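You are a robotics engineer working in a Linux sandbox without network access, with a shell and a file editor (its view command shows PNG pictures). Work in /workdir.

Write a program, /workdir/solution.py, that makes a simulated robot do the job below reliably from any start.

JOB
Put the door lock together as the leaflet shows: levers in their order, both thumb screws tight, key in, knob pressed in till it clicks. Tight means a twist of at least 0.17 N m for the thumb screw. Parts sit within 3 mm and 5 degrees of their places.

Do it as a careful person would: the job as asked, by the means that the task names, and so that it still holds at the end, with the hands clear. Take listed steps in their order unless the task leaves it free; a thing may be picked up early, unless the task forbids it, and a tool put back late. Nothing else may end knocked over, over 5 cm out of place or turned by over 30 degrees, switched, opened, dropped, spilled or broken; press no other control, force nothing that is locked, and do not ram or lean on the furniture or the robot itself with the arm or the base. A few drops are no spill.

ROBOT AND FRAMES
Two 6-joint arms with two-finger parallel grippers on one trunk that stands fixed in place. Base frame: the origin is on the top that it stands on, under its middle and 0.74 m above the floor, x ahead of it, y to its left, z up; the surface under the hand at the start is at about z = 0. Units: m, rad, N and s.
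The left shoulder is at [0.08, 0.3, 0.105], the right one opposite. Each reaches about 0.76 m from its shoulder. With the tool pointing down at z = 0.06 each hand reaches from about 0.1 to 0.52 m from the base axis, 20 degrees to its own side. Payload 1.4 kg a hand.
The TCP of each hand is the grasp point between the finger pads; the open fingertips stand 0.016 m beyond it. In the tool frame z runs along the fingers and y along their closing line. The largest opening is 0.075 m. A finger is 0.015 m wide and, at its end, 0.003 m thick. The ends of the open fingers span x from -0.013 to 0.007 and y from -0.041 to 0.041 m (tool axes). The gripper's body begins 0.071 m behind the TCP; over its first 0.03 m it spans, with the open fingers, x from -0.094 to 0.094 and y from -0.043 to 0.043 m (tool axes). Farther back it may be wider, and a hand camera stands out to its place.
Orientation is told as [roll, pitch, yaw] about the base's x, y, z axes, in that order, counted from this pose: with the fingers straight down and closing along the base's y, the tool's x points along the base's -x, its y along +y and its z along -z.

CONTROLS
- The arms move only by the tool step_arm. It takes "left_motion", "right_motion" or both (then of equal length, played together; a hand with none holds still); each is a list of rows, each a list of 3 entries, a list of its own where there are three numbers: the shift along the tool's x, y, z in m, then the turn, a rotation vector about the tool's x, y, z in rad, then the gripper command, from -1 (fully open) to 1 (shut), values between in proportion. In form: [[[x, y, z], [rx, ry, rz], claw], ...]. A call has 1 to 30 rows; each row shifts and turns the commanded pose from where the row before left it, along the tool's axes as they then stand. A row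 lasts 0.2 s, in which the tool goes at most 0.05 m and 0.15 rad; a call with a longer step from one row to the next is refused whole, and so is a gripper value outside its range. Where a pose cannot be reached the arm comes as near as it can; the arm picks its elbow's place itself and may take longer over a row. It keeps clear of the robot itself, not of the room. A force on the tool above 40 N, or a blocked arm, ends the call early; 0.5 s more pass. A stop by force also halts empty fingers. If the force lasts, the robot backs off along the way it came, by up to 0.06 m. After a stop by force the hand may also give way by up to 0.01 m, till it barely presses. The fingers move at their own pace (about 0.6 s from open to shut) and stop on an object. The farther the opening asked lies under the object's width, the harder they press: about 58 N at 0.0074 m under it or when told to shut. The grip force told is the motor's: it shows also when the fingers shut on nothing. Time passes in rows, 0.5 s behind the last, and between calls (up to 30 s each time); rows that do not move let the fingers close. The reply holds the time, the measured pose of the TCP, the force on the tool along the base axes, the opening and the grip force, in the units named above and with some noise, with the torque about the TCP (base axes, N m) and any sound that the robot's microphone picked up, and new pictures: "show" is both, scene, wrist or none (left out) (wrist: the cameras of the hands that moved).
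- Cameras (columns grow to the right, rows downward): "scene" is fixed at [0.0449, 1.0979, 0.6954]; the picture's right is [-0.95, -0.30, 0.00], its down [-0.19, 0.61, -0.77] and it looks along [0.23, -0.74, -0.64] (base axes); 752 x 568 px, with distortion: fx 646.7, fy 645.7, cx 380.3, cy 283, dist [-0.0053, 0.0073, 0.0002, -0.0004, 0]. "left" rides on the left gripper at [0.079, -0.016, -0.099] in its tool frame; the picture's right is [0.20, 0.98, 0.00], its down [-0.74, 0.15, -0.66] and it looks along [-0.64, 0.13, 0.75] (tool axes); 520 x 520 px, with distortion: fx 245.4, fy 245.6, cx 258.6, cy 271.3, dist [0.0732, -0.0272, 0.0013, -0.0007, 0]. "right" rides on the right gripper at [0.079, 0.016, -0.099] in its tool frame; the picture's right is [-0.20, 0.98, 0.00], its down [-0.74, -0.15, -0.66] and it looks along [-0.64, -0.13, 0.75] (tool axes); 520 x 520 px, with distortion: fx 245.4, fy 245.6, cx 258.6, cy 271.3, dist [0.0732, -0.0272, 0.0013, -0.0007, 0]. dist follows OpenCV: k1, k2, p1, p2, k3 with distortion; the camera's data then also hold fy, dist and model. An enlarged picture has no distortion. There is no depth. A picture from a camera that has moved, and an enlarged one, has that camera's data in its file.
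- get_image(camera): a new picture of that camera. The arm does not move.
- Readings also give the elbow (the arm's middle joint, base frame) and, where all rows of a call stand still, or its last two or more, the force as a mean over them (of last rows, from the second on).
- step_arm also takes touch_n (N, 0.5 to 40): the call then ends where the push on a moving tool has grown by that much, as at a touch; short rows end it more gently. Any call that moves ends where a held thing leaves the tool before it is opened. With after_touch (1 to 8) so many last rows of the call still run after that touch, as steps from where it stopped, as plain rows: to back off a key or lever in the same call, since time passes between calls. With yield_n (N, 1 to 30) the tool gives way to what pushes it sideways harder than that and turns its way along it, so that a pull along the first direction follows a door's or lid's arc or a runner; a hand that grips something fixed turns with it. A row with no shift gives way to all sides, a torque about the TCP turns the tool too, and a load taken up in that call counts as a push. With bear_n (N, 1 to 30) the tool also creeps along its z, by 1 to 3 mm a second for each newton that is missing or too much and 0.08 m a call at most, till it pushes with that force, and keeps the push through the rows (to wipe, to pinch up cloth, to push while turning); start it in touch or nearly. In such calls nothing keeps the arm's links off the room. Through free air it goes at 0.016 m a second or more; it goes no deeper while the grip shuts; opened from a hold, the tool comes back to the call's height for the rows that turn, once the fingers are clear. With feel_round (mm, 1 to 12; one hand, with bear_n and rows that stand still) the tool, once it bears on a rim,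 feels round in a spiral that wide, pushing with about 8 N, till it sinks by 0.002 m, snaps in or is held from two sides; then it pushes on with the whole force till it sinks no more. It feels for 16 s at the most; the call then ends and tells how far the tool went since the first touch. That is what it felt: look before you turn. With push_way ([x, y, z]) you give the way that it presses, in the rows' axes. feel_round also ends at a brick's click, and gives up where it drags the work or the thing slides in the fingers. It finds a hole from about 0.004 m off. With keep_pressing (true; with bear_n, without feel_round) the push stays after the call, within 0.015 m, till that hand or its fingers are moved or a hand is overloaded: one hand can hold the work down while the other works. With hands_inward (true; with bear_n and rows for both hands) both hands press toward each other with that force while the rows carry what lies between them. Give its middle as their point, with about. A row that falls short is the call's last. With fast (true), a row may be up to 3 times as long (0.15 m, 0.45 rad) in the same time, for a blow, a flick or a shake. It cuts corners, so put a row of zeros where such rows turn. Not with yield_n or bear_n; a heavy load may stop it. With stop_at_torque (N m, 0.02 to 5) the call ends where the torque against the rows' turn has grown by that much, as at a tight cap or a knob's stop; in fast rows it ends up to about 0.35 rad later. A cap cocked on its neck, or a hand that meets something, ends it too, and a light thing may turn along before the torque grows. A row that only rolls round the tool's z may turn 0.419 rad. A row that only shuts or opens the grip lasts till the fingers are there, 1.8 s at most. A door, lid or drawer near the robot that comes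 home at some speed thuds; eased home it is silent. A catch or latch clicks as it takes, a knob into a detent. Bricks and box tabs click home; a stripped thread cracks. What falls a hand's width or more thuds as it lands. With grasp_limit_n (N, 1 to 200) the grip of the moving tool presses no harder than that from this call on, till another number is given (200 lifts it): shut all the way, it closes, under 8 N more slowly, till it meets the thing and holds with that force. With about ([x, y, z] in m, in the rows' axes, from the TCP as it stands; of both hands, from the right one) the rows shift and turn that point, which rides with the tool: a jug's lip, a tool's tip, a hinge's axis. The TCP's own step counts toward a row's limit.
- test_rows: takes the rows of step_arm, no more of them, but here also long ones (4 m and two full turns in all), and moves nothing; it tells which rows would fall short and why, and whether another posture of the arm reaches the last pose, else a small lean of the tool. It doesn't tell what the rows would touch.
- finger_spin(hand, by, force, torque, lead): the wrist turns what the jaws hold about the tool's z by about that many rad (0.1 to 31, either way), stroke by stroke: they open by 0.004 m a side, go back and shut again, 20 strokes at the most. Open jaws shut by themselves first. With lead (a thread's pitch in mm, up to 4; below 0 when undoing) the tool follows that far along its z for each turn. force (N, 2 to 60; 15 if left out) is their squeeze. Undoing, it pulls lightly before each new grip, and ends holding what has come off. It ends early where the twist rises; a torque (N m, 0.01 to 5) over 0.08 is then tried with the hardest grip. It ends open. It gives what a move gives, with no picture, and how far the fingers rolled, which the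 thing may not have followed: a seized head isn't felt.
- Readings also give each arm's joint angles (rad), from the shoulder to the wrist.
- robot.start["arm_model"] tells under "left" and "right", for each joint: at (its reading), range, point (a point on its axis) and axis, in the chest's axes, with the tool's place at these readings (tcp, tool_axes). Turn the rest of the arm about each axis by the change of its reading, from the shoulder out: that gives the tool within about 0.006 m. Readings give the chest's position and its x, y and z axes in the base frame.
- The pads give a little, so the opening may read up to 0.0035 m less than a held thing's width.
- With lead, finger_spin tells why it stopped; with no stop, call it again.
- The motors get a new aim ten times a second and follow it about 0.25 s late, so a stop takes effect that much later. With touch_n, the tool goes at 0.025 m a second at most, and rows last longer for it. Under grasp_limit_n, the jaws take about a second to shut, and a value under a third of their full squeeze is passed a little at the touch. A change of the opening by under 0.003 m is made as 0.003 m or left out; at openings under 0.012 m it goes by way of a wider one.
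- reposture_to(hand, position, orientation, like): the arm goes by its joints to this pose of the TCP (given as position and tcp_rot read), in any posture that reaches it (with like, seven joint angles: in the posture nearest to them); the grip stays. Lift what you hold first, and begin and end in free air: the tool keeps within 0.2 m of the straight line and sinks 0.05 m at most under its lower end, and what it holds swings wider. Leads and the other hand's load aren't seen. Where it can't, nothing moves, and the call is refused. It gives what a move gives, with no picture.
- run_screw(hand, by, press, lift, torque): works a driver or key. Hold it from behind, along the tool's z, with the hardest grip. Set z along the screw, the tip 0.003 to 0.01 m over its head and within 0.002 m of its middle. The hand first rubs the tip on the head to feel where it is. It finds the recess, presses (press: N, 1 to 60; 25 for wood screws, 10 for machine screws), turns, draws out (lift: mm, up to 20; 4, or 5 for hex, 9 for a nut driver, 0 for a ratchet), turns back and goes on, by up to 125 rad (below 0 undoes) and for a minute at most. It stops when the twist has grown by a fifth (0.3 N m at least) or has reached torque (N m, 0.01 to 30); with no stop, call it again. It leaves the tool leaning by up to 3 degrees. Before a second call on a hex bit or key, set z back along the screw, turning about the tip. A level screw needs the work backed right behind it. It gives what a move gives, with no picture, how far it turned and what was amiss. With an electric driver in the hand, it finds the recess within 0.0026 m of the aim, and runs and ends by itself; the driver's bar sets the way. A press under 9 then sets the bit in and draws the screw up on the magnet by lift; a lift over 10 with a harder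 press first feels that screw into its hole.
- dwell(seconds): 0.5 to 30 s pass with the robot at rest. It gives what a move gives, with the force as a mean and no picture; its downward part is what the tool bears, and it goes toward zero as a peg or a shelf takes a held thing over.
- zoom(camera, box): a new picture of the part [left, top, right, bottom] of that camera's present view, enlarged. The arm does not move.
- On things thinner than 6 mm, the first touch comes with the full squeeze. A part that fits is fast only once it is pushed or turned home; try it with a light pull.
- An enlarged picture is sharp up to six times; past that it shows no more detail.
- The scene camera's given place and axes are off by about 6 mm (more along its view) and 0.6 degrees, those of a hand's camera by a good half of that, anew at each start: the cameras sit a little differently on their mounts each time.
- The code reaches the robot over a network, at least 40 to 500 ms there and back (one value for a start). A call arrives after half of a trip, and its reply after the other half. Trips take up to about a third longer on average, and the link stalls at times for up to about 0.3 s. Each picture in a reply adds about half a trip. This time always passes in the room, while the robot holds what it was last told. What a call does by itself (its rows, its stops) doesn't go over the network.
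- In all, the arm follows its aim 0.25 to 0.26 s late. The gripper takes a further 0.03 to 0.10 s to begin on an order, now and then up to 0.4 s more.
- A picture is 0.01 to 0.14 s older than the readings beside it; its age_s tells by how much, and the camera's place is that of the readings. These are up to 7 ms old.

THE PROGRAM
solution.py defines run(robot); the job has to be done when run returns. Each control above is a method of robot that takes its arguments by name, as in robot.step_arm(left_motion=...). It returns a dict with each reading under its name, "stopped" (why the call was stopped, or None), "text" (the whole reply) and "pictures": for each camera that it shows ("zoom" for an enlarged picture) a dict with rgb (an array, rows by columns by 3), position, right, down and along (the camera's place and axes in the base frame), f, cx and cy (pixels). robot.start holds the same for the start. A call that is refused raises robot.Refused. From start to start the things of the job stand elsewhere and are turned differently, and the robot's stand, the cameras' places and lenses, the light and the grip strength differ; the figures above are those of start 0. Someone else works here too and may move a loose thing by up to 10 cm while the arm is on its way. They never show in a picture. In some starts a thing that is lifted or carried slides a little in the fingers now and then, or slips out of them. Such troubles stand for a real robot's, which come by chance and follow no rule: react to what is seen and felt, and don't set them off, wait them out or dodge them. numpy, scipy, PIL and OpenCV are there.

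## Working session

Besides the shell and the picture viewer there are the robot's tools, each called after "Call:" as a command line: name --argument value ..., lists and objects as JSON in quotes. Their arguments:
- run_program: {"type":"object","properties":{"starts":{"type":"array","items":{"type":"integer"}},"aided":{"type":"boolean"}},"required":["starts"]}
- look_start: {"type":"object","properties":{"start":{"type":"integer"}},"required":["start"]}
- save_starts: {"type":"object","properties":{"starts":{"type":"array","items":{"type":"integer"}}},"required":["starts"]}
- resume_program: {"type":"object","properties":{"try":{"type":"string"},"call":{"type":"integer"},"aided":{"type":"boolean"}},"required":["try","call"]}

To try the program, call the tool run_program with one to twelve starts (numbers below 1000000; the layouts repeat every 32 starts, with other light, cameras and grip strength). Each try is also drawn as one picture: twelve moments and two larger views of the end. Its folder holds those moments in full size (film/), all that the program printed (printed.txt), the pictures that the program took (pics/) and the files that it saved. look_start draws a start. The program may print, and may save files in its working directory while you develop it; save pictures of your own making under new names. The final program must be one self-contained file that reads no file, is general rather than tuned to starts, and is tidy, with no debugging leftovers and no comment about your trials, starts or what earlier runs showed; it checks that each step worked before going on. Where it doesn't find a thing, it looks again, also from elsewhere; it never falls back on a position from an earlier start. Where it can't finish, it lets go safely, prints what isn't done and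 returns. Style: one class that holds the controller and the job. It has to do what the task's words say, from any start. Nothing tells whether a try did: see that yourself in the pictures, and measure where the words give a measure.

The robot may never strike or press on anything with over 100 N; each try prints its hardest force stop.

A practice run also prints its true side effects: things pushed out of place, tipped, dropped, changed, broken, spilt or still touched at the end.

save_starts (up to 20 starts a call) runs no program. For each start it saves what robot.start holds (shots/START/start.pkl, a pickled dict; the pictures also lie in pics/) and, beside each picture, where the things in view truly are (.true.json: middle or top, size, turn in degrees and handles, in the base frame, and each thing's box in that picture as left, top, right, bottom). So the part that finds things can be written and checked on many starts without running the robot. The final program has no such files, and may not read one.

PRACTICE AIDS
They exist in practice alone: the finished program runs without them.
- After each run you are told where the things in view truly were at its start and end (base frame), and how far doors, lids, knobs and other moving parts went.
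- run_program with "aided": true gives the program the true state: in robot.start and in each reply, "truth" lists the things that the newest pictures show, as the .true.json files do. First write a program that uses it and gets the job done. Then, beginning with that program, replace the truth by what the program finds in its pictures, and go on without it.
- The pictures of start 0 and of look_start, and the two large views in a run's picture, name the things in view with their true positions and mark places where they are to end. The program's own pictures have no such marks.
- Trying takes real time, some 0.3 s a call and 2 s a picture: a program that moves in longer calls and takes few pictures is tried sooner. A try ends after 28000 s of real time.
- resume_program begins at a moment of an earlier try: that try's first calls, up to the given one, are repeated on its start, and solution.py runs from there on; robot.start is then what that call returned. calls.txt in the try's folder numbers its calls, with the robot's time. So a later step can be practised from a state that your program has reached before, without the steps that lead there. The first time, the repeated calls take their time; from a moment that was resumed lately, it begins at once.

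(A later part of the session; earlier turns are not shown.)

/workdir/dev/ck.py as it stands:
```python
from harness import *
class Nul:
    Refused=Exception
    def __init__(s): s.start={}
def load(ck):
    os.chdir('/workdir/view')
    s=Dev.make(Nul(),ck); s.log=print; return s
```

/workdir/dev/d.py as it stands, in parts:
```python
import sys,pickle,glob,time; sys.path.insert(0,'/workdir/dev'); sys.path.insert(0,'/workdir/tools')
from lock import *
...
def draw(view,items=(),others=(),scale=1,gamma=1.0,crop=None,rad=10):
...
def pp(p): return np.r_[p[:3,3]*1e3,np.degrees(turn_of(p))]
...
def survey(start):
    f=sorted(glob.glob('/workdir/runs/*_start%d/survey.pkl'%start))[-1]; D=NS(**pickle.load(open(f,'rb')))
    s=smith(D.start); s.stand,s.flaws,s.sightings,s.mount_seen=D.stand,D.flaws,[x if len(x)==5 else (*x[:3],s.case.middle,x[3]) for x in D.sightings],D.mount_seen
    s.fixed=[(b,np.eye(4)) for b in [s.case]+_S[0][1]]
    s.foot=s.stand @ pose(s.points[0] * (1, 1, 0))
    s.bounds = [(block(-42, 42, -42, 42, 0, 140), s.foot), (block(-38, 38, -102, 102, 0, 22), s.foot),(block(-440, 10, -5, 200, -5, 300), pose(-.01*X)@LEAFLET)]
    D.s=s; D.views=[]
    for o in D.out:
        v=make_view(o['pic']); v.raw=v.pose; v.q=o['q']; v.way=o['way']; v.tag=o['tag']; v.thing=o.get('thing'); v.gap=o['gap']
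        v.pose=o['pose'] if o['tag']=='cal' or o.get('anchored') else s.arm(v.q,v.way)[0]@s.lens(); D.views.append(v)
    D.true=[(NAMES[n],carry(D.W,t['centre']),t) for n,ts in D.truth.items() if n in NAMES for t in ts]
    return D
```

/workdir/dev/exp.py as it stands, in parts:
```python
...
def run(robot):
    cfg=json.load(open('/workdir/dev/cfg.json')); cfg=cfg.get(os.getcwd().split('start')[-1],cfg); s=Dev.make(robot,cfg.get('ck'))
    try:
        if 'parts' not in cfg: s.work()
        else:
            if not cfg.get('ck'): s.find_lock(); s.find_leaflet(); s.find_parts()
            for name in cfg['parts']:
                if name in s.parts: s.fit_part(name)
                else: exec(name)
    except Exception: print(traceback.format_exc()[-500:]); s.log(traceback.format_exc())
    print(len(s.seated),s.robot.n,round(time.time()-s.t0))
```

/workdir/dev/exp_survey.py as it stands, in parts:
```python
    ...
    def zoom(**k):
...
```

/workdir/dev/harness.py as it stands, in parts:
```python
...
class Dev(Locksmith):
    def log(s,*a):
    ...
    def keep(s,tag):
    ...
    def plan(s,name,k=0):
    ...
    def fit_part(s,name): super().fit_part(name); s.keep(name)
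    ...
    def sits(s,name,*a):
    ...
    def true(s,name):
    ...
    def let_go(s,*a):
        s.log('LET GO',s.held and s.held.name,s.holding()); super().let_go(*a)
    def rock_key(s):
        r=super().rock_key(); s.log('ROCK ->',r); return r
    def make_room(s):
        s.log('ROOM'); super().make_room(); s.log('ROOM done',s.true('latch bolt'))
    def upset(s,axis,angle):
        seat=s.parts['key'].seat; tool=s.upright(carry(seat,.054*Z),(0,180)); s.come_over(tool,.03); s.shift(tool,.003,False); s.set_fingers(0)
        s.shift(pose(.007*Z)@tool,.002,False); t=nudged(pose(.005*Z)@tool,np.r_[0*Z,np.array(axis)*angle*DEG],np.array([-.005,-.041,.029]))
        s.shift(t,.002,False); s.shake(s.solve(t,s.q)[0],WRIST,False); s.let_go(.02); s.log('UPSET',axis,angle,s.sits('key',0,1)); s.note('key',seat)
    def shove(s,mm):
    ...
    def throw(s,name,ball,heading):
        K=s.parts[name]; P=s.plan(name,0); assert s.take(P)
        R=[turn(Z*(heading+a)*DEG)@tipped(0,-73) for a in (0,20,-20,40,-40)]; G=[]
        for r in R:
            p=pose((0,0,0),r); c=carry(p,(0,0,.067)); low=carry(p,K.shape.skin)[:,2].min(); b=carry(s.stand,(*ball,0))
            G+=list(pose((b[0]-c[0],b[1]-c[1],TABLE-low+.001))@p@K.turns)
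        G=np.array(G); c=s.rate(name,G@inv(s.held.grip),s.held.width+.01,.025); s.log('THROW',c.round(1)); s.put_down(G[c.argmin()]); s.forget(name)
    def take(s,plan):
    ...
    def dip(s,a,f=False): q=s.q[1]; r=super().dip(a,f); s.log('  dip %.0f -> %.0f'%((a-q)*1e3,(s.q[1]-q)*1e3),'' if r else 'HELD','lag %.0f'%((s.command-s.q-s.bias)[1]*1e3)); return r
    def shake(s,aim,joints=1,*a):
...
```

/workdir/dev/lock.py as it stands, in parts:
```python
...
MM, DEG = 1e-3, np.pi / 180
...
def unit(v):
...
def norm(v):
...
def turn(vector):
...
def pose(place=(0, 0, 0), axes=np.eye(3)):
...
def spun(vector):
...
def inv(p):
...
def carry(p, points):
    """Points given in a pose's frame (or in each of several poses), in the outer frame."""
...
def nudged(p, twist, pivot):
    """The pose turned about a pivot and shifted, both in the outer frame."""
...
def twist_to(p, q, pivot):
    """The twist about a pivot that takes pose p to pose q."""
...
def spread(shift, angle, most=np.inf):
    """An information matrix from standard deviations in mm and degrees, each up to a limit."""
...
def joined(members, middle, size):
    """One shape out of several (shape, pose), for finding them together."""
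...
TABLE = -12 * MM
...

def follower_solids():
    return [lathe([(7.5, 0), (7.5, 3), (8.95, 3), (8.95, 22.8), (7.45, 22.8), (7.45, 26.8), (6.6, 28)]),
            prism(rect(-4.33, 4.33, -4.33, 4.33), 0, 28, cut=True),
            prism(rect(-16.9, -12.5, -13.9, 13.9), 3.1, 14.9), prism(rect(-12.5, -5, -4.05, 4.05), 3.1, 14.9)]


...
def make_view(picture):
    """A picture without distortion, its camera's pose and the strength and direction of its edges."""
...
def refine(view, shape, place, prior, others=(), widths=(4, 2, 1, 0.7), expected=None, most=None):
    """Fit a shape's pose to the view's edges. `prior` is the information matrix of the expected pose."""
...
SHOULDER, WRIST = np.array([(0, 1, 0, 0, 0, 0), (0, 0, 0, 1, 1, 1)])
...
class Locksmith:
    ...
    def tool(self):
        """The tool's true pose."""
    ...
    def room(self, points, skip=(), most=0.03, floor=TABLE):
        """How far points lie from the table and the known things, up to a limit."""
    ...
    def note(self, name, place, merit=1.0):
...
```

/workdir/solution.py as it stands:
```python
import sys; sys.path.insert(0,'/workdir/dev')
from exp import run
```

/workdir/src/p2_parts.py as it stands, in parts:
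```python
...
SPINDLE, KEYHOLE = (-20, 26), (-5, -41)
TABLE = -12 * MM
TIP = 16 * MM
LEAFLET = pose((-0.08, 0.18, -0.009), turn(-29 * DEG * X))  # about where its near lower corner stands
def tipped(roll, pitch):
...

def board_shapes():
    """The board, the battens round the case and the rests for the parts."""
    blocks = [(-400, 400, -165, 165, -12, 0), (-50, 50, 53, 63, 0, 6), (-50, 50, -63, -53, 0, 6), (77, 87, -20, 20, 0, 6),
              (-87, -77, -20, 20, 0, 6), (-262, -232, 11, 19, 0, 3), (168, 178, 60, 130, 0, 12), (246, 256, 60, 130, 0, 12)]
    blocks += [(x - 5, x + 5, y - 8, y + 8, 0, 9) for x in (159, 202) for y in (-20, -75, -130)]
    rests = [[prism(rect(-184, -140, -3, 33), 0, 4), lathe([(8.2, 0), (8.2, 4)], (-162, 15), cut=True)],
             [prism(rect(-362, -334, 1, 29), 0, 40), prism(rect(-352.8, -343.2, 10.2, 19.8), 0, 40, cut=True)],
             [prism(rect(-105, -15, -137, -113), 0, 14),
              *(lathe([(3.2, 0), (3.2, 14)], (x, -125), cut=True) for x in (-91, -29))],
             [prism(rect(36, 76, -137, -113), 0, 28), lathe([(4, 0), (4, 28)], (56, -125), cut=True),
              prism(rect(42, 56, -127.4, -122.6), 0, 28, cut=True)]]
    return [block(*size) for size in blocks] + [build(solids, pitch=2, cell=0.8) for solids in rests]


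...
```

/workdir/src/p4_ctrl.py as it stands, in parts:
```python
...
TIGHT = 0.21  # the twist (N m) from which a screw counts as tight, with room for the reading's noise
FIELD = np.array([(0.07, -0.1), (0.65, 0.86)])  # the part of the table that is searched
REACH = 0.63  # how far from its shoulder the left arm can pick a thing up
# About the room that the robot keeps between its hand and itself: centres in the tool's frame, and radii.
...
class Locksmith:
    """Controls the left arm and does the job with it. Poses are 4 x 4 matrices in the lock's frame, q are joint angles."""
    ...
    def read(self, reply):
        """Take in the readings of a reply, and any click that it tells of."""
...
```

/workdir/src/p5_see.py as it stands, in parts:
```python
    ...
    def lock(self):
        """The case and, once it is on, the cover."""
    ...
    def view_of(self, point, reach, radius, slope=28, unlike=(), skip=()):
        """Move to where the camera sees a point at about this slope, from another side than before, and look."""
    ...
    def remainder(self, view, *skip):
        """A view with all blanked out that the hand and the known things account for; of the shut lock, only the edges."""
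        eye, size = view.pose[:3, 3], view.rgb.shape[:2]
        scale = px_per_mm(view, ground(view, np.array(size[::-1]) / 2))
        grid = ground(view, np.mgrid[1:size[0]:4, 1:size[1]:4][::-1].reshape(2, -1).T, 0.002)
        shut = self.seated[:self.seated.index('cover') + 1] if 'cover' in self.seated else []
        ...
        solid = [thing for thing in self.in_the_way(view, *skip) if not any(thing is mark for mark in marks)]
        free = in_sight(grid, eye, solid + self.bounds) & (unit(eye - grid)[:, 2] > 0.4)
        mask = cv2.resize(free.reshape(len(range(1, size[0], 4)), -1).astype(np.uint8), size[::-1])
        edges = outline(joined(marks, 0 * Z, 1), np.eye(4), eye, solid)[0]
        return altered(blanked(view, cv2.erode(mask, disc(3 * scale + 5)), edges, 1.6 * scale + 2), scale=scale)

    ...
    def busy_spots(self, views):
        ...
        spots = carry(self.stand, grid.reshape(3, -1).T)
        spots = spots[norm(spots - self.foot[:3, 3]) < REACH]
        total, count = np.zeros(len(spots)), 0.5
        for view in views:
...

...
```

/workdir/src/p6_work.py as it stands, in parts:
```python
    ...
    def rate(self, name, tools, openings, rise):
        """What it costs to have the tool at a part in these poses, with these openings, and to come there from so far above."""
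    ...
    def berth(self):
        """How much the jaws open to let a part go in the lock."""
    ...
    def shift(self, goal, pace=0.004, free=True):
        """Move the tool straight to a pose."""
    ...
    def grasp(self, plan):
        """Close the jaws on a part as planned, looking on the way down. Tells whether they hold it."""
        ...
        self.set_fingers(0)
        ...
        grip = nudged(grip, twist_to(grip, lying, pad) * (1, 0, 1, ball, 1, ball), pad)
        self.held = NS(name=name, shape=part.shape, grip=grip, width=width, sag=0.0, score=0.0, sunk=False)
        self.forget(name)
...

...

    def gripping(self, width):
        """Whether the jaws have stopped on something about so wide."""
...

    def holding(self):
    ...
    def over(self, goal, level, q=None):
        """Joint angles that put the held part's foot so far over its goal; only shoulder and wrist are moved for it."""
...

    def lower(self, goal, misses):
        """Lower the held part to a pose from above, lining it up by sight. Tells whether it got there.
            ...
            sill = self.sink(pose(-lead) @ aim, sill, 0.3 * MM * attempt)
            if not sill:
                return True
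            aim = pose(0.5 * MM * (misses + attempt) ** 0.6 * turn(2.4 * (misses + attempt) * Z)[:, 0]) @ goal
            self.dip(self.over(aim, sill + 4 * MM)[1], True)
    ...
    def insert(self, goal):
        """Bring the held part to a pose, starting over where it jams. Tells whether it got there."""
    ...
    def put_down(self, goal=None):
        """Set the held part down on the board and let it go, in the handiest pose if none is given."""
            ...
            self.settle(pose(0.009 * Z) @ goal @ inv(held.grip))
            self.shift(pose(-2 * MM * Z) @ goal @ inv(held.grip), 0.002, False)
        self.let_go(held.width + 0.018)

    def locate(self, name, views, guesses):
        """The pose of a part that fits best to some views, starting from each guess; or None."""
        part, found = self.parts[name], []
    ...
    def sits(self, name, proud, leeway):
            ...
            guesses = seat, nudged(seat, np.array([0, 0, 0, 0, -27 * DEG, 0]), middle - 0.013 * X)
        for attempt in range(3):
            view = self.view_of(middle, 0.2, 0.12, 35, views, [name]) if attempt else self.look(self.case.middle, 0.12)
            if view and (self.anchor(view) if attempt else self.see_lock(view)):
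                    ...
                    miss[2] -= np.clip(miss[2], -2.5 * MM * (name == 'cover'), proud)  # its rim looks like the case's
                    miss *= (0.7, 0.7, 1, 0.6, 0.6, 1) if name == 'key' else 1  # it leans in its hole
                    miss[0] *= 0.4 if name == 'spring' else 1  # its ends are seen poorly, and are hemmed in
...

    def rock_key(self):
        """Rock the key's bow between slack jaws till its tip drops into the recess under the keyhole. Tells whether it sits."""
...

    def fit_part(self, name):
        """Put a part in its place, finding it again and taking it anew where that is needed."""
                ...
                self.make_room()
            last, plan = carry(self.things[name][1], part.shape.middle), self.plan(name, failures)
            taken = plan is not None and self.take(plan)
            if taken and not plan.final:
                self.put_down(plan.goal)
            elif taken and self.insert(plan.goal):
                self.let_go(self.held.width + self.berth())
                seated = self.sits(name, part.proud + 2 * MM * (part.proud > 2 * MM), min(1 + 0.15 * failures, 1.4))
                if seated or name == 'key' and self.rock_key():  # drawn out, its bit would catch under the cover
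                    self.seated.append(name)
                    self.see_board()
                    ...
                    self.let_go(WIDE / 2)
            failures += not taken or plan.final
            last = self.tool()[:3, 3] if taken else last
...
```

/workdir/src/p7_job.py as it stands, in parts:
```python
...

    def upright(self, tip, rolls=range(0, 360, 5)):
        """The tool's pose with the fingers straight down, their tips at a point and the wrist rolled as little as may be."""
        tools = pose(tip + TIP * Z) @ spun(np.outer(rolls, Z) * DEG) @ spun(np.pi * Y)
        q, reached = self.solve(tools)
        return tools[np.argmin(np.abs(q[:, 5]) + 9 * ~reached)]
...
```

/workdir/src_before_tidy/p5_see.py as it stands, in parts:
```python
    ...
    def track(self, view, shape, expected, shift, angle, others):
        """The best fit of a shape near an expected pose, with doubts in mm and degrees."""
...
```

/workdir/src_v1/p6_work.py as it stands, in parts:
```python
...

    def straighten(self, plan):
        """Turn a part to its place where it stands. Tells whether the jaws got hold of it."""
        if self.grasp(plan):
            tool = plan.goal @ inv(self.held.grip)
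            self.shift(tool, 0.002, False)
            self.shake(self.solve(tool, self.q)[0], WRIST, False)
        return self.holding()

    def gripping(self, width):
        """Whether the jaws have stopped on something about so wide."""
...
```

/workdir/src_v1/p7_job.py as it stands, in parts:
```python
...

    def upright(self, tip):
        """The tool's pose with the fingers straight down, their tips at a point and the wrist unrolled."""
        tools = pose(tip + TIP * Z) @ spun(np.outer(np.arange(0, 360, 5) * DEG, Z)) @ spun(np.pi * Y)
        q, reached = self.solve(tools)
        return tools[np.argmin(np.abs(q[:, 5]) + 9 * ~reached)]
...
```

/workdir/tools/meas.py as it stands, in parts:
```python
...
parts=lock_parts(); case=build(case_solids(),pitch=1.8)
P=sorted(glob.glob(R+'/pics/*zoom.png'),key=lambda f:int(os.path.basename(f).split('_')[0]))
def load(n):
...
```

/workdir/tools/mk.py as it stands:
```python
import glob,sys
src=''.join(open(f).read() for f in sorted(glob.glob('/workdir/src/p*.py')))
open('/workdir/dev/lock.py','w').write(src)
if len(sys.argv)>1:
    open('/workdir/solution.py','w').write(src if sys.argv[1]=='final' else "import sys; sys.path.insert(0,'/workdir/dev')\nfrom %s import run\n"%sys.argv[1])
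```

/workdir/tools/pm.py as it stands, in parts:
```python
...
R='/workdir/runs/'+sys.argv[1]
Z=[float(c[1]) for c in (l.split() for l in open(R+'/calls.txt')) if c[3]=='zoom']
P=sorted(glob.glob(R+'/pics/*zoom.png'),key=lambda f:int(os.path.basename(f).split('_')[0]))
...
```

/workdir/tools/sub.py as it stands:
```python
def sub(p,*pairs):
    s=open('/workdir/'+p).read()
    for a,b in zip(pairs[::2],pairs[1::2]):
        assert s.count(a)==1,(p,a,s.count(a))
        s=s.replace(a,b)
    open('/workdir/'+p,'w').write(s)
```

View /workdir/view/m.jpg

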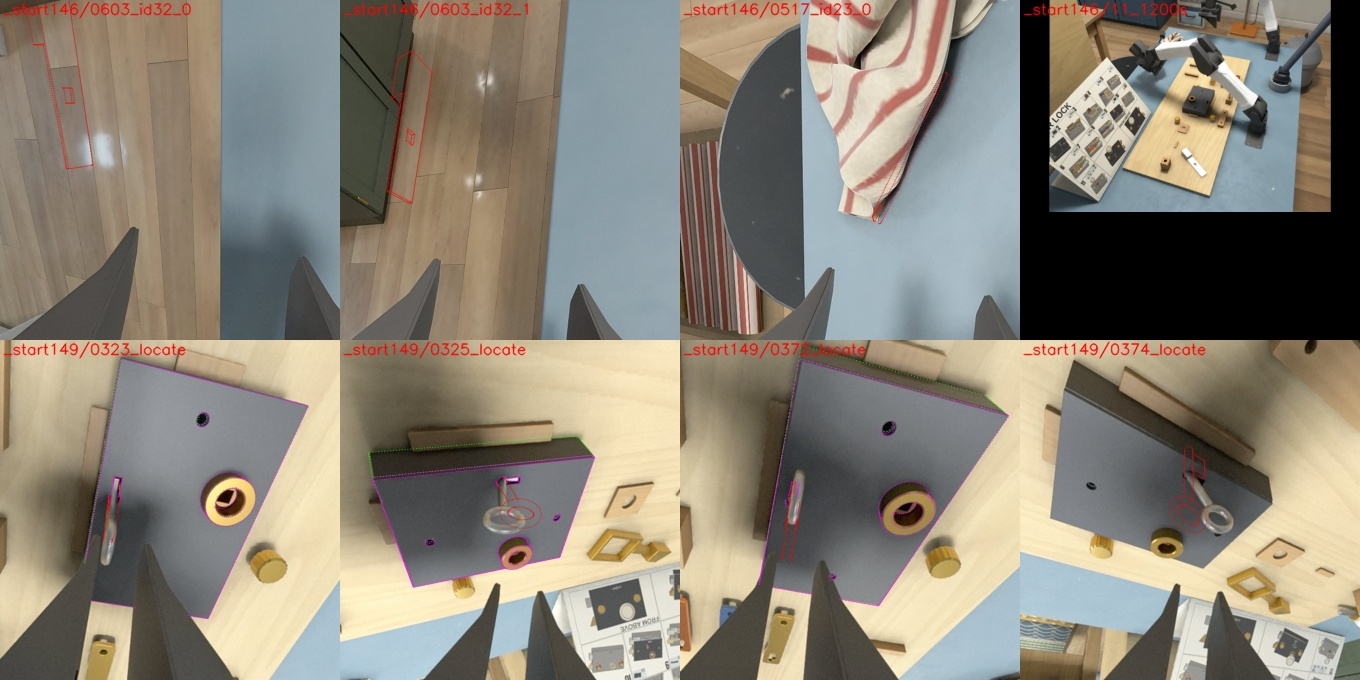

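```bash
cd /workdir; python - <<'E'
import sys,re; sys.path.insert(0,'tools')
from sub import sub
sub('src/p4_ctrl.py',
"FIELD = np.array([(0.07, -0.1), (0.65, 0.86)])", "FIELD = np.array([(0.07, -0.1), (0.65, 0.84)])",
"REACH = 0.63  # how far from its shoulder the left arm can pick a thing up", "REACH = 0.59  # how far from its shoulder the left arm searches, except past the board's left end")
sub('src/p5_see.py',
'''(unit(eye - grid)[:, 2] > 0.4)
''','''(unit(eye - grid)[:, 2] > 0.4)
        free &= (norm(grid - self.foot[:3, 3]) < REACH) | (grid[:, 0] < -0.35)
        free &= (np.abs(carry(inv(self.stand), grid)[:, :2] - FIELD.mean(0)) < np.ptp(FIELD, axis=0) / 2).all(1)
''',
'''        spots = spots[norm(spots - self.foot[:3, 3]) < REACH]
''','')
s=open('src/p6_work.py').read()
a=s.index('    def rock_key'); b=s.index('    def fit_part')
s=s[:a]+s[b:]; open('src/p6_work.py','w').write(s)
sub('src/p7_job.py',
'''    def upright(self, tip, rolls=range(0, 360, 5)):
        """The tool's pose with the fingers straight down, their tips at a point and the wrist rolled as little as may be."""
        tools = pose(tip + TIP * Z) @ spun(np.outer(rolls, Z) * DEG) @ spun(np.pi * Y)
''','''    def upright(self, tip):
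        """The tool's pose with the fingers straight down, their tips at a point and the wrist unrolled."""
        tools = pose(tip + TIP * Z) @ spun(np.outer(np.arange(0, 360, 5) * DEG, Z)) @ spun(np.pi * Y)
''')
sub('src/p2_parts.py',
"TABLE = -12 * MM\n","EYE = np.array([*KEYHOLE, 28.5]) * MM  # where the key passes through the cover\nTABLE = -12 * MM\n",
'''def board_shapes():''','''def leaning_keys():
    """Poses of the key in the keyhole with its tip on the case's floor, beside the recess."""
    axes = np.array([tipped(roll, pitch) for roll in range(-10, 11, 5) for pitch in range(-35, 26, 5)])
    return pose(EYE - 21.5 * MM * axes[:, :, 2] / axes[:, 2:, 2], axes)


def board_shapes():''')
sub('src/p6_work.py',
'''        for attempt in range(3):
            view = self.view_of(middle''','''        elif name == 'key':
            guesses = [seat, left, *leaning_keys()]
        for attempt in range(3):
            view = self.view_of(middle''')
E
python tools/mk.py exp; cat > tools/t_key.py <<'E'
import sys,json,glob,os,time; sys.path.insert(0,'/workdir/dev')
from ck import *
from d import draw
s=load('/workdir/runs/042_start149/ck_key.pkl'); ims=[]
def views(run,ns,calls):
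    R='/workdir/runs/'+run; P=sorted(glob.glob(R+'/pics/*zoom.png'),key=lambda f:int(os.path.basename(f).split('_')[0]))
    Z=[int(c[0]) for c in (l.split() for l in open(R+'/calls.txt')) if c[3]=='zoom']; out=[]
    for n in ns:
        f=P[Z.index(n)] if calls else next(f for f in P if int(os.path.basename(f).split('_')[0])>=n)
        d=json.load(open(f[:-3]+'json')); d['rgb']=cv2.imread(f)[...,::-1].copy(); v=make_view(d)
        v.pose=inv(pose((.33,.25,.012),turn(-90*DEG*Z_)))@v.pose; m=joined(s.lock(),s.case.middle,.2)
        g=max((track(v,m,e,14,3,[]) for e in (np.eye(4),pose(.012*Z_),pose(-.012*Z_))),key=lambda f:f.score); g=refine(v,m,g.pose,spread(20,5),[],(2,1,.7))
        v.pose=inv(g.pose)@v.pose; out.append(v)
    return out
Z_=np.eye(3)[2]; s.gap=.019; seat=s.parts['key'].seat
for run,ns,c in [('042_start149',(305,307),1),('042_start149',(355,357),1),('042_start149',(323,325),1),('042_start149',(372,374),1),('042_start149',(372,374,376),1),('041_start144',(1029,1031),0),('041_start144',(1050,1052),0),('041_start144',(1050,1052,1054),0)]:
    V=views(run,ns,c); t=time.time(); p=Locksmith.locate(s,'key',V,[seat,*leaning_keys()])
    if p is None: print(ns,None); continue
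    d=twist_to(seat,p,carry(seat,s.parts['key'].shape.middle)); print(ns,d[:3]*1e3,np.degrees(d[3:]),'eye',carry(inv(p),EYE)*1e3,'%.1fs'%(time.time()-t))
    ims.append(cv2.resize(draw(V[1],[(s.parts['key'].shape,p)],s.lock(),scale=2,gamma=.7,rad=14,crop=60),(300,300)))
while len(ims)%4: ims.append(ims[0]*0)
cv2.imwrite('/workdir/view/m.jpg',np.vstack([np.hstack(ims[i:i+4]) for i in range(0,len(ims),4)]))
E
python tools/t_key.py
```

```text
(305, 307) [-1.7  0.2  0.7] [-1.4 -4.5 -0.8] eye [ 1.2  0.2 23.6] 1.5s
(355, 357) [-2.5 -0.3 -0.6] [ 0.1 -5.8 -0.3] eye [ 1.7  0.3 24.8] 1.5s
(323, 325) [ 4.3 -1.2 -0.3] [ 2.3 16.8  3.2] eye [ 0.1  0.8 24.2] 1.5s
(372, 374) [-9.5  0.7 -1. ] [  2.6 -32.7   2. ] eye [ 1.9 -1.5 22. ] 1.6s
(372, 374, 376) [-7.6  0.  -3.3] [  1.9 -34.6   2.5] eye [ 1.1 -0.6 24.9] 2.5s
(1029, 1031) [ 4.5 -0.5  2.7] [ 0.3 12.5 -2.1] eye [-0.5  0.3 21.3] 1.5s
(1050, 1052) [6.3 0.2 1.4] [ 0.3 21.8 -0.7] eye [-0.  -0.4 21.9] 1.5s
(1050, 1052, 1054) [6.3 0.1 1.2] [ 0.  22.3 -0.8] eye [ 0.1 -0.1 22.2] 2.5s
```

View /workdir/view/m.jpg

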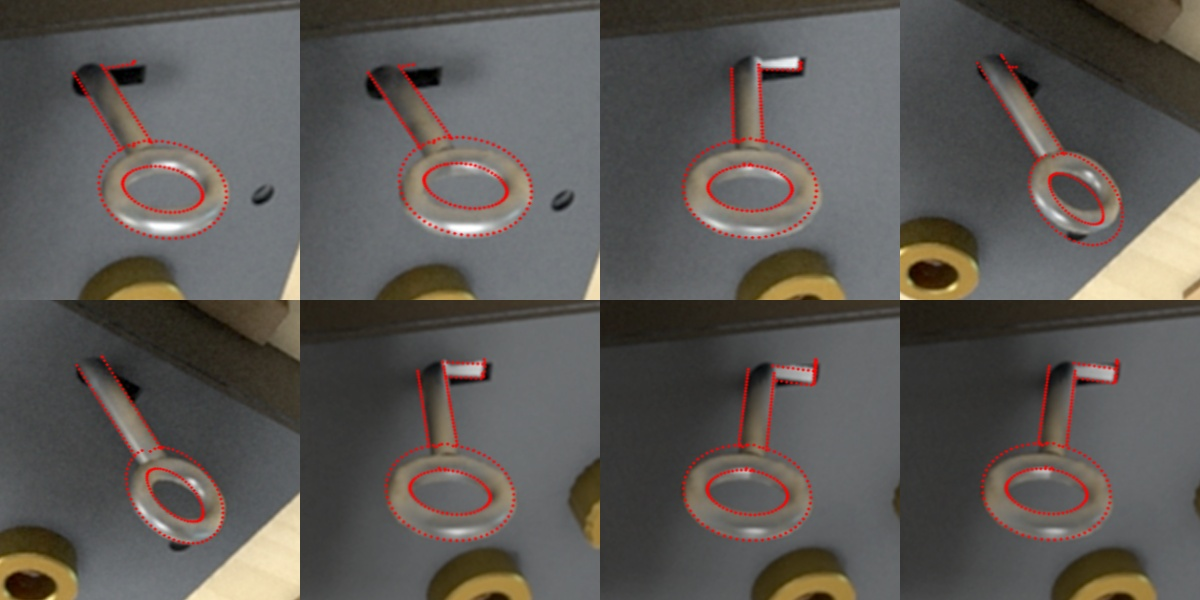

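```bash
cd /workdir; python - <<'E'
import sys,re; sys.path.insert(0,'tools')
from sub import sub
sub('src/p6_work.py',
"width=width, sag=0.0, score=0.0, sunk=False)","width=width, foot=0 * Z, sag=0.0, score=0.0, sunk=False)",
'''    def gripping(self, width):''','''    def straighten(self, plan):
        """Set the key upright where it leans in the keyhole, and let it down. Tells whether the jaws got hold of it."""
        if self.grasp(plan):
            seat, self.held.sunk = self.parts['key'].seat, True
            self.shift(pose(4 * MM * Z) @ seat @ inv(self.held.grip), 0.002, False)
            self.probe(seat)
        return self.holding()

    def gripping(self, width):''',
'''    def lower(self, goal, misses):''','''    def probe(self, goal):
        """Feel for the recess with the key's tip, resting its shank on one side of the keyhole after another."""
        first = height = self.height(goal)
        for trial in range(12):
            if height < max(1.5 * MM, min(first - 2.2 * MM, 2.5 * MM)):
                break
            aim = pose(3 * MM * turn(2.4 * trial * Z)[:, 0]) @ goal
            for _ in range(2):
                self.dip(self.over(aim, min(height, 4 * MM) + 1.5 * MM)[1], True)
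            self.shake(self.over(aim, height), WRIST, False, 3)
            self.dip(self.over(aim, -3 * MM)[1])
            height = self.height(goal)

    def lower(self, goal, misses):''',
'''            if not sill:
                return True
''','''            if held.name == 'key' and sill < 6 * MM:
                self.probe(goal)
                return True
            if not sill:
                return True
''',
'''            self.shift(pose(-2 * MM * Z) @ goal @ inv(held.grip), 0.002, False)
''','''            self.shift(pose(-2 * MM * Z) @ goal @ inv(held.grip), 0.002, False)
        elif self.holding():  # there is no way there: straight down instead
            drops = pose(np.outer(np.arange(0, 0.3, 2 * MM), -Z)) @ self.tool()
            self.shift(drops[(self.room(carry(drops @ held.grip, held.shape.skin), most=MM).min(1) <= 0).argmax()], 0.004, False)
''',
"(0.7, 0.7, 1, 0.6, 0.6, 1)","(0.65, 0.65, 1, 0.55, 0.55, 1)",
'''            last, plan = carry(self.things[name][1], part.shape.middle), self.plan(name, failures)
            taken = plan is not None and self.take(plan)
            if taken and not plan.final:
                self.put_down(plan.goal)
            elif taken and self.insert(plan.goal):
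                self.let_go(self.held.width + self.berth())
                seated = self.sits(name, part.proud + 2 * MM * (part.proud > 2 * MM), min(1 + 0.15 * failures, 1.4))
                if seated or name == 'key' and self.rock_key():  # drawn out, its bit would catch under the cover
''','''            place, plan = self.things[name][1], self.plan(name, failures)
            last = carry(place, part.shape.middle)
            caught = name == 'key' and norm(carry(place, 0.023 * Z) - EYE) < 0.007  # its bit is under the cover
            taken = plan is not None and (self.straighten(plan) if caught else self.take(plan))
            if taken and not (plan.final or caught):
                self.put_down(plan.goal)
            elif taken and (caught or self.insert(plan.goal)):
                self.let_go(self.held.width + self.berth())
                if self.sits(name, part.proud + 2 * MM * (part.proud > 2 * MM), min(1 + 0.15 * failures, 1.4)):
''',
"failures += not taken or plan.final","failures += not taken or plan.final or caught")
sub('dev/harness.py',
'''    def rock_key(s):
        r=super().rock_key(); s.log('ROCK ->',r); return r
''','''    def straighten(s,plan):
        r=super().straighten(plan); s.log('STRAIGHTEN ->',r); return r
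    def probe(s,goal):
        e=getattr(s,'err',None); s.log('PROBE',e)
        if e is not None:
            s.held.grip=s.held.grip@nudged(np.eye(4),np.r_[np.array(e[:2])*MM,0,np.array(e[2:])*DEG,0],.062*Z); s.err=None
            s.shift(pose(.0045*Z)@goal@inv(s.held.grip),.002,False)
        super().probe(goal); s.log('PROBE done',s.true('key'))
''',
"s.log('UPSET',axis,angle,s.sits('key',0,1)); s.note('key',seat)","s.seated.remove('key'); s.log('UPSET',axis,angle,s.sits('key',0,1)); s.fit_part('key')",
"tool=s.upright(carry(seat,.054*Z),(0,180));","tool=pose(carry(seat,.07*Z))@spun(np.pi*Y); tool=min((tool,tool@spun(np.pi*Z)),key=lambda t:-(t[0,0]<0));",
"R=[turn(Z*(heading+a)*DEG)@tipped(0,-73) for a in (0,20,-20,40,-40)]; G=[]","R=[turn(Z*(heading+a)*DEG)@tipped(0,-73) for a in range(0,360,20)]; G=[]",
"@p@K.turns)","@p@spun(np.outer(np.arange(0,360,15),Z)*DEG))",
"s.log('THROW',c.round(1)); s.put_down(G[c.argmin()])","s.log('THROW',c.min()); assert np.isfinite(c.min()); s.put_down(G[c.argmin()])",
"P=s.plan(name,0); assert s.take(P)\n","P=s.plan(name,0); assert s.take(P); s.keep('throw')\n")
import json
json.dump({"149":{"parts":["cover","key","s.upset((0,1,0),9)","s.upset((0,1,0),-9)","s.err=(0,0,0,3);s.upset((1,0,0),9)","s.err=(-2,1,2,-2);s.upset((-.7,.7,0),11)"]},
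"146":{"parts":["follower","cover","s.throw('knob',(.37,.76),180)","knob"]}},open('dev/cfg.json','w'))
E
python tools/mk.py exp; cat > /tmp/t.py <<'E'
import sys; sys.path.insert(0,'/workdir/dev')
from ck import *
s=load('/workdir/runs/042_start146/ck_cover.pkl'); s.allowed=lambda p:True
P=s.plan('knob',0); K=s.parts['knob']; grip=inv(K.grips[P.index]); G=[]
for r in [turn(Z*a*DEG)@tipped(0,-73) for a in range(0,360,20)]:
    p=pose((0,0,0),r); c=carry(p,(0,0,.067)); low=carry(p,K.shape.skin)[:,2].min(); b=carry(s.stand,(.37,.76,0))
    G+=list(pose((b[0]-c[0],b[1]-c[1],TABLE-low+.001))@p@spun(np.outer(np.arange(0,360,15),Z)*DEG))
G=np.array(G); c=s.rate('knob',G@inv(grip),.056,.025); print(c.min(),pp(G[c.argmin()]),np.isfinite(c).sum())
s=load('/workdir/runs/042_start149/ck_key.pkl'); s.allowed=lambda p:True
for p in leaning_keys()[[0,6,12,26,29,32,35,38,52,64]]: s.note('key',p); print(pp(p).round(),norm(carry(p,.023*Z)-EYE).round(4),end=' '); s.plan('key',1)
E
python /tmp/t.py | cut -c1-200
```

```text
PLAN knob 0 STAGE at [-433.7   11.1   19.5] tip [ 9.  0. 67.] w 46.0+14 lean 8/17 goal [-175.  -60.    4.   75.   43. -101.] 5s
3.985883365715435 [-456.8   99.    -7.9   85.7   44.6 -127.5] 3
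[ 10. -46.   7. -10. -35.  -3.] 0.0037 PLAN key 1 final at [-28.4 -33.5  64.1] tip [-1.3 -0.  54.1] w 4.8+14 lean 28/9 goal [ -6. -41.   4.   0.   0.   0.] 0s
[ -3. -45.   7. -10.  -5.  -0.] 0.0011 PLAN key 1 final at [ -7.9 -35.2  77.4] tip [-1.3 -0.  54.1] w 4.8+14 lean 4/9 goal [ -6. -41.   4.   0.   0.   0.] 0s
[-15. -45.   7. -10.  25.   2.] 0.0011 PLAN key 1 final at [ 10.5 -33.2  70.2] tip [ 3.6  0.  54.9] w 4.8+14 lean 9/27 goal [ -6. -41.   4.   0.   0.   0.] 0s
[ 10. -41.   7.   0. -35.   0.] 0.0032 PLAN key 1 final at [-29. -41.  65.] tip [-1.3 -0.  54.1] w 4.8+14 lean 26/9 goal [ -6. -41.   4.   0.   0.   0.] 0s
[  3. -41.   7.   0. -20.   0.] 0.0001 PLAN key 1 final at [-18.7 -41.   73.3] tip [-2.5 -0.  54.4] w 4.8+14 lean 2/18 goal [ -6. -41.   4.   0.   0.   0.] 0s
[ -3. -41.   7.   0.  -5.   0.] 0.0014 PLAN key 1 final at [-10.5 -41.   76.5] tip [ 1.3  0.  54.1] w 4.8+14 lean 14/9 goal [ -6. -41.   4.   0.   0.   0.] 0s
[ -9. -41.   7.   0.  10.   0.] 0.0012 PLAN key 1 final at [  2.1 -41.   76.1] tip [ 1.3  0.  54.1] w 4.8+14 lean 1/9 goal [ -6. -41.   4.   0.   0.   0.] 0s
[-15. -41.   7.   0.  25.   0.] 0.0007 PLAN key 1 final at [ 13.4 -41.   70.9] tip [ 1.3  0.  54.1] w 4.8+14 lean 16/9 goal [ -6. -41.   4.   0.   0.   0.] 0s
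[ 10. -36.   7.  10. -35.   3.] 0.0037 PLAN key 1 final at [-29.5 -48.5  63.5] tip [ 0.  0. 54.] w 4.8+14 lean 36/0 goal [ -6. -41.   4.   0.   0.   0.] 0s
[-15. -37.   7.  10.  25.  -2.] 0.0011 PLAN key 1 final at [ 11.7 -48.9  70.2] tip [ 2.5  0.  54.4] w 4.8+14 lean 12/18 goal [ -6. -41.   4.   0.   0.   0.] 0s
```

```bash
cd /workdir; sed -i 's/np.arange(0,360,15),Z)\*DEG))$/np.arange(0,360,4),Z)*DEG))/' dev/harness.py; grep -n "arange(0,360,4)" dev/harness.py | cut -c1-80; python tools/mk.py exp
```

```text
118:            G+=list(pose((b[0]-c[0],b[1]-c[1],TABLE-low+.001))@p@spun(np.out
```

Call:
run_program --starts '[149,146]' --aided true

```text
start 149: the program ran to its end; ended at 447 s after 222 calls; force stops 0; side effects: none; picture: runs/043_start149/film.png
truly, at the start (base frame, m): latch bolt middle [0.424, 0.46, 0.022], turned 72.0 degrees; spindle follower middle [0.281, 0.368, 0.026], turned 95.0 degrees; coil spring middle [0.211, 0.52, 0.018], turned 104.0 degrees; dead bolt middle [0.282, 0.62, 0.022], turned 82.0 degrees; brass lock lever middle [0.31, 0.064, 0.023], turned -90.0 degrees; copper lock lever middle [0.2, 0.064, 0.023], turned -90.0 degrees; blued lock lever middle [0.255, 0.064, 0.023], turned -90.0 degrees; lock cover middle [0.425, 0.035, 0.03], turned -90.0 degrees; thumb screw middle [0.416, 0.222, 0.025], turned 61.0 degrees; thumb screw middle [0.138, 0.321, 0.013], turned 176.0 degrees; door knob middle [0.392, 0.644, 0.024], turned 8.0 degrees; lock case middle [0.33, 0.25, 0.026], turned -90.0 degrees; lock parts board middle [0.33, 0.25, 0.026], turned -90.0 degrees; striped cloth middle [0.626, -0.116, 0.026], its own corners [[0.558, -0.107, 0.001], [0.621, -0.235, 0.001], [0.604, -0.209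, 0.057], [0.653, 0.046, 0.001]], 18% lying open; door lock leaflet middle [0.603, 0.592, 0.133], turned -90.0 degrees
truly, at the end (base frame, m): latch bolt middle [0.424, 0.46, 0.022], turned 72.0 degrees; spindle follower middle [0.281, 0.368, 0.026], turned 95.0 degrees; coil spring middle [0.211, 0.52, 0.018], turned 104.0 degrees; dead bolt middle [0.282, 0.62, 0.022], turned 82.0 degrees; brass lock lever middle [0.31, 0.064, 0.023], turned -90.0 degrees; blued lock lever middle [0.255, 0.064, 0.023], turned -90.0 degrees; lock cover middle [0.33, 0.25, 0.045], turned -90.0 degrees; door key middle [0.289, 0.257, 0.053], turned -90.0 degrees; thumb screw middle [0.416, 0.222, 0.025], turned 61.0 degrees; thumb screw middle [0.138, 0.321, 0.013], turned 176.0 degrees; door knob middle [0.392, 0.644, 0.024], turned 8.0 degrees; lock case middle [0.33, 0.25, 0.026], turned -90.0 degrees; lock parts board middle [0.33, 0.25, 0.026], turned -90.0 degrees; striped cloth middle [0.626, -0.116, 0.026], its own corners [[0.558, -0.107, 0.001], [0.621, -0.235, 0.001], [0.604, -0.209, 0.057], [0.653, 0.046, 0.001]], 18% lying open
ess.py", line 108, in <lambda>
    seat=s.parts['key'].seat; tool=pose(carry(seat,.07*Z))@spun(np.pi*Y); tool=min((tool,tool@spun(np.pi*Z)),key=lambda t:-(t[0,0]<0)); s.come_over(tool,.03); s.shift(tool,.003,False); s.set_fingers(0)
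                                                                                                                          ^^^^^^^^^^^
TypeError: The numpy boolean negative, the `-` operator, is not supported, use the `~` operator or the logical_not function instead.

2 222 598

start 146: the program ran to its end; ended at 694 s after 371 calls; force stops 0; side effects: none; picture: runs/043_start146/film.png
truly, at the start (base frame, m): latch bolt middle [0.435, 0.495, 0.022], turned -90.0 degrees; spindle follower middle [0.25, 0.636, 0.026], turned 9.0 degrees; coil spring middle [0.459, 0.308, 0.018], turned 27.0 degrees; dead bolt middle [0.255, 0.55, 0.022], turned -34.0 degrees; brass lock lever middle [0.31, 0.064, 0.023], turned -90.0 degrees; copper lock lever middle [0.2, 0.064, 0.023], turned -90.0 degrees; blued lock lever middle [0.255, 0.064, 0.023], turned -90.0 degrees; lock cover middle [0.425, 0.035, 0.03], turned -90.0 degrees; door key middle [0.205, 0.198, 0.05], turned -90.0 degrees; thumb screw middle [0.382, 0.384, 0.025], turned -88.0 degrees; thumb screw middle [0.246, 0.328, 0.025], turned 112.0 degrees; door knob middle [0.355, 0.663, 0.02], turned -55.0 degrees; lock case middle [0.33, 0.25, 0.026], turned -90.0 degrees; lock parts board middle [0.33, 0.25, 0.026], turned -90.0 degrees; striped cloth middle [0.626, -0.116, 0.026], its own corners [[0.558, -0.107, 0.001], [0.621, -0.235, 0.001], [0.604, -0.209, 0.057], [0.653, 0.046, 0.001]], 18% lying open; door lock leaflet middle [0.605, 0.577, 0.133], turned -89.0 degrees
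truly, at the end (base frame, m): latch bolt middle [0.435, 0.496, 0.022], turned -90.0 degrees; coil spring middle [0.459, 0.308, 0.018], turned 27.0 degrees; dead bolt middle [0.255, 0.55, 0.022], turned -34.0 degrees; brass lock lever middle [0.31, 0.064, 0.023], turned -90.0 degrees; copper lock lever middle [0.2, 0.064, 0.023], turned -90.0 degrees; blued lock lever middle [0.255, 0.064, 0.023], turned -90.0 degrees; lock cover middle [0.33, 0.25, 0.045], turned -90.0 degrees; door key middle [0.205, 0.198, 0.05], turned -90.0 degrees; thumb screw middle [0.382, 0.384, 0.025], turned -88.0 degrees; thumb screw middle [0.246, 0.328, 0.025], turned 112.0 degrees; door knob middle [0.356, 0.27, 0.06], turned 180.0 degrees; lock case middle [0.33, 0.25, 0.026], turned -90.0 degrees; lock parts board middle [0.33, 0.25, 0.026], turned -90.0 degrees; striped cloth middle [0.626, -0.116, 0.026], its own corners [[0.558, -0.107, 0.001], [0.621, -0.235, 0.001], [0.604, -0.209, 0.057], [0.653, 0.046, 0.001]], 18% lying open; door lock leaflet middle [0.605, 0.577, 0.133], turned -89.0 degrees
3 371 849
```

```bash
cd /workdir; grep -nE "PLAN|INSERT|SITS|locate|UPSET|THROW|TAKE|FIND|FOUND|examine|  id |TRAVEL|STOP|LET GO" runs/043_start146/log.txt | awk '/PLAN knob/{f=1} f' | cut -c1-170 | grep -v "locate"; grep -E "PROBE|SITS|checkpoint key" runs/043_start149/log.txt
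sed -i 's/key=lambda t:-(t\[0,0\]<0))/key=lambda t:t[0,0])/' dev/harness.py
python - <<'E'
import json
json.dump({"149":{"ck":"/workdir/runs/043_start149/ck_key.pkl","parts":["s.upset((0,1,0),9)","s.upset((0,1,0),-9)","s.err=(0,0,0,3);s.upset((1,0,0),9)","s.err=(-2,1,2,-2);s.upset((-.7,.7,0),11)"]}},open('dev/cfg.json','w'))
E
```

```text
275:PLAN knob 0 STAGE at [-433.5   10.4   19.6] tip [ 9.  0. 67.] w 46.0+14 lean 7/17 goal [-175.  -60.    4.   75.   43. -101.] 5s
298:TAKE -> True gap 45.1
300:THROW 2.120058259692562
313:LET GO knob True
318:FIND ['knob']
337:  id 264 [('knob', 0.51), ('second screw', 0.21)]
338:examine [-511.3   32.5] -> [('knob', array([-519.,   -9.,   -6.,  -52.,   62.,   72.]))] 12s
339:FOUND; missing []
341:PLAN knob 0 STAGE at [-511.3   52.4   18.5] tip [ 8.9  0.  68.4] w 46.0+14 lean 24/26 goal [-175.  -60.    4.   75.   43. -101.] 4s
370:TAKE -> True gap 45.1
381:LET GO knob True
386:PLAN knob 0 final at [-208.6 -120.4   32.4] tip [ 5.3  0.  59.7] w 46.0+14 lean 37/36 goal [-20.  26.   6.   0.   0.  90.] 2s
409:TAKE -> True gap 45.1
491:INSERT -> True
492:LET GO knob True
498:SITS knob True [([0.356, 0.27, 0.06], 180.0, 0)]
SITS cover True [([0.33, 0.25, 0.045], -90.0, 0)]
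PROBE None
PROBE done [([0.29, 0.254, 0.053], -90.0, 3)]
SITS key True [([0.289, 0.257, 0.053], -90.0, 3)]
== checkpoint key call 222 t 445 real 598 {'step': 397, 'zoom': 80, 'test': 0}
```

Call:
resume_program --try "043_start149" --call 222 --aided true

```text
start 149: the program ran to its end; ended at 1281 s after 340 calls; force stops 0; side effects: none; picture: runs/044_start149/film.png
truly, at the start (base frame, m): latch bolt middle [0.424, 0.46, 0.022], turned 72.0 degrees; spindle follower middle [0.281, 0.368, 0.026], turned 95.0 degrees; coil spring middle [0.211, 0.52, 0.018], turned 104.0 degrees; dead bolt middle [0.282, 0.62, 0.022], turned 82.0 degrees; brass lock lever middle [0.31, 0.064, 0.023], turned -90.0 degrees; copper lock lever middle [0.2, 0.064, 0.023], turned -90.0 degrees; blued lock lever middle [0.255, 0.064, 0.023], turned -90.0 degrees; lock cover middle [0.425, 0.035, 0.03], turned -90.0 degrees; thumb screw middle [0.416, 0.222, 0.025], turned 61.0 degrees; thumb screw middle [0.138, 0.321, 0.013], turned 176.0 degrees; door knob middle [0.392, 0.644, 0.024], turned 8.0 degrees; lock case middle [0.33, 0.25, 0.026], turned -90.0 degrees; lock parts board middle [0.33, 0.25, 0.026], turned -90.0 degrees; striped cloth middle [0.626, -0.116, 0.026], its own corners [[0.558, -0.107, 0.001], [0.621, -0.235, 0.001], [0.604, -0.209, 0.057], [0.653, 0.046, 0.001]], 18% lying open; door lock leaflet middle [0.603, 0.592, 0.133], turned -90.0 degrees
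truly, at the end (base frame, m): latch bolt middle [0.424, 0.46, 0.022], turned 72.0 degrees; spindle follower middle [0.281, 0.368, 0.026], turned 95.0 degrees; coil spring middle [0.211, 0.52, 0.018], turned 104.0 degrees; dead bolt middle [0.282, 0.62, 0.022], turned 83.0 degrees; brass lock lever middle [0.31, 0.064, 0.023], turned -90.0 degrees; copper lock lever middle [0.2, 0.064, 0.023], turned -90.0 degrees; blued lock lever middle [0.255, 0.064, 0.023], turned -90.0 degrees; lock cover middle [0.33, 0.25, 0.045], turned -90.0 degrees; door key middle [0.288, 0.264, 0.051], turned -42.0 degrees; thumb screw middle [0.416, 0.222, 0.025], turned 61.0 degrees; thumb screw middle [0.138, 0.321, 0.013], turned 176.0 degrees; door knob middle [0.392, 0.645, 0.024], turned 8.0 degrees; lock case middle [0.33, 0.25, 0.026], turned -90.0 degrees; lock parts board middle [0.33, 0.25, 0.026], turned -90.0 degrees; striped cloth middle [0.626, -0.116, 0.026], its own corners [[0.558, -0.107, 0.001], [0.621, -0.235, 0.001], [0.604, -0.209, 0.057], [0.653, 0.046, 0.001]], 18% lying open
'key',0,1)); s.fit_part('key')
                                                                                                                                                       ~~~~~~~~~~^^^^^^^
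  File "/workdir/dev/harness.py", line 65, in fit_part
    def fit_part(s,name): super().fit_part(name); s.keep(name)
                          ~~~~~~~~~~~~~~~~^^^^^^
  File "/workdir/dev/lock.py", line 1896, in fit_part
    raise Stuck(f'the {name} was not found')
lock.Stuck: the key was not found

1 562 1081
```

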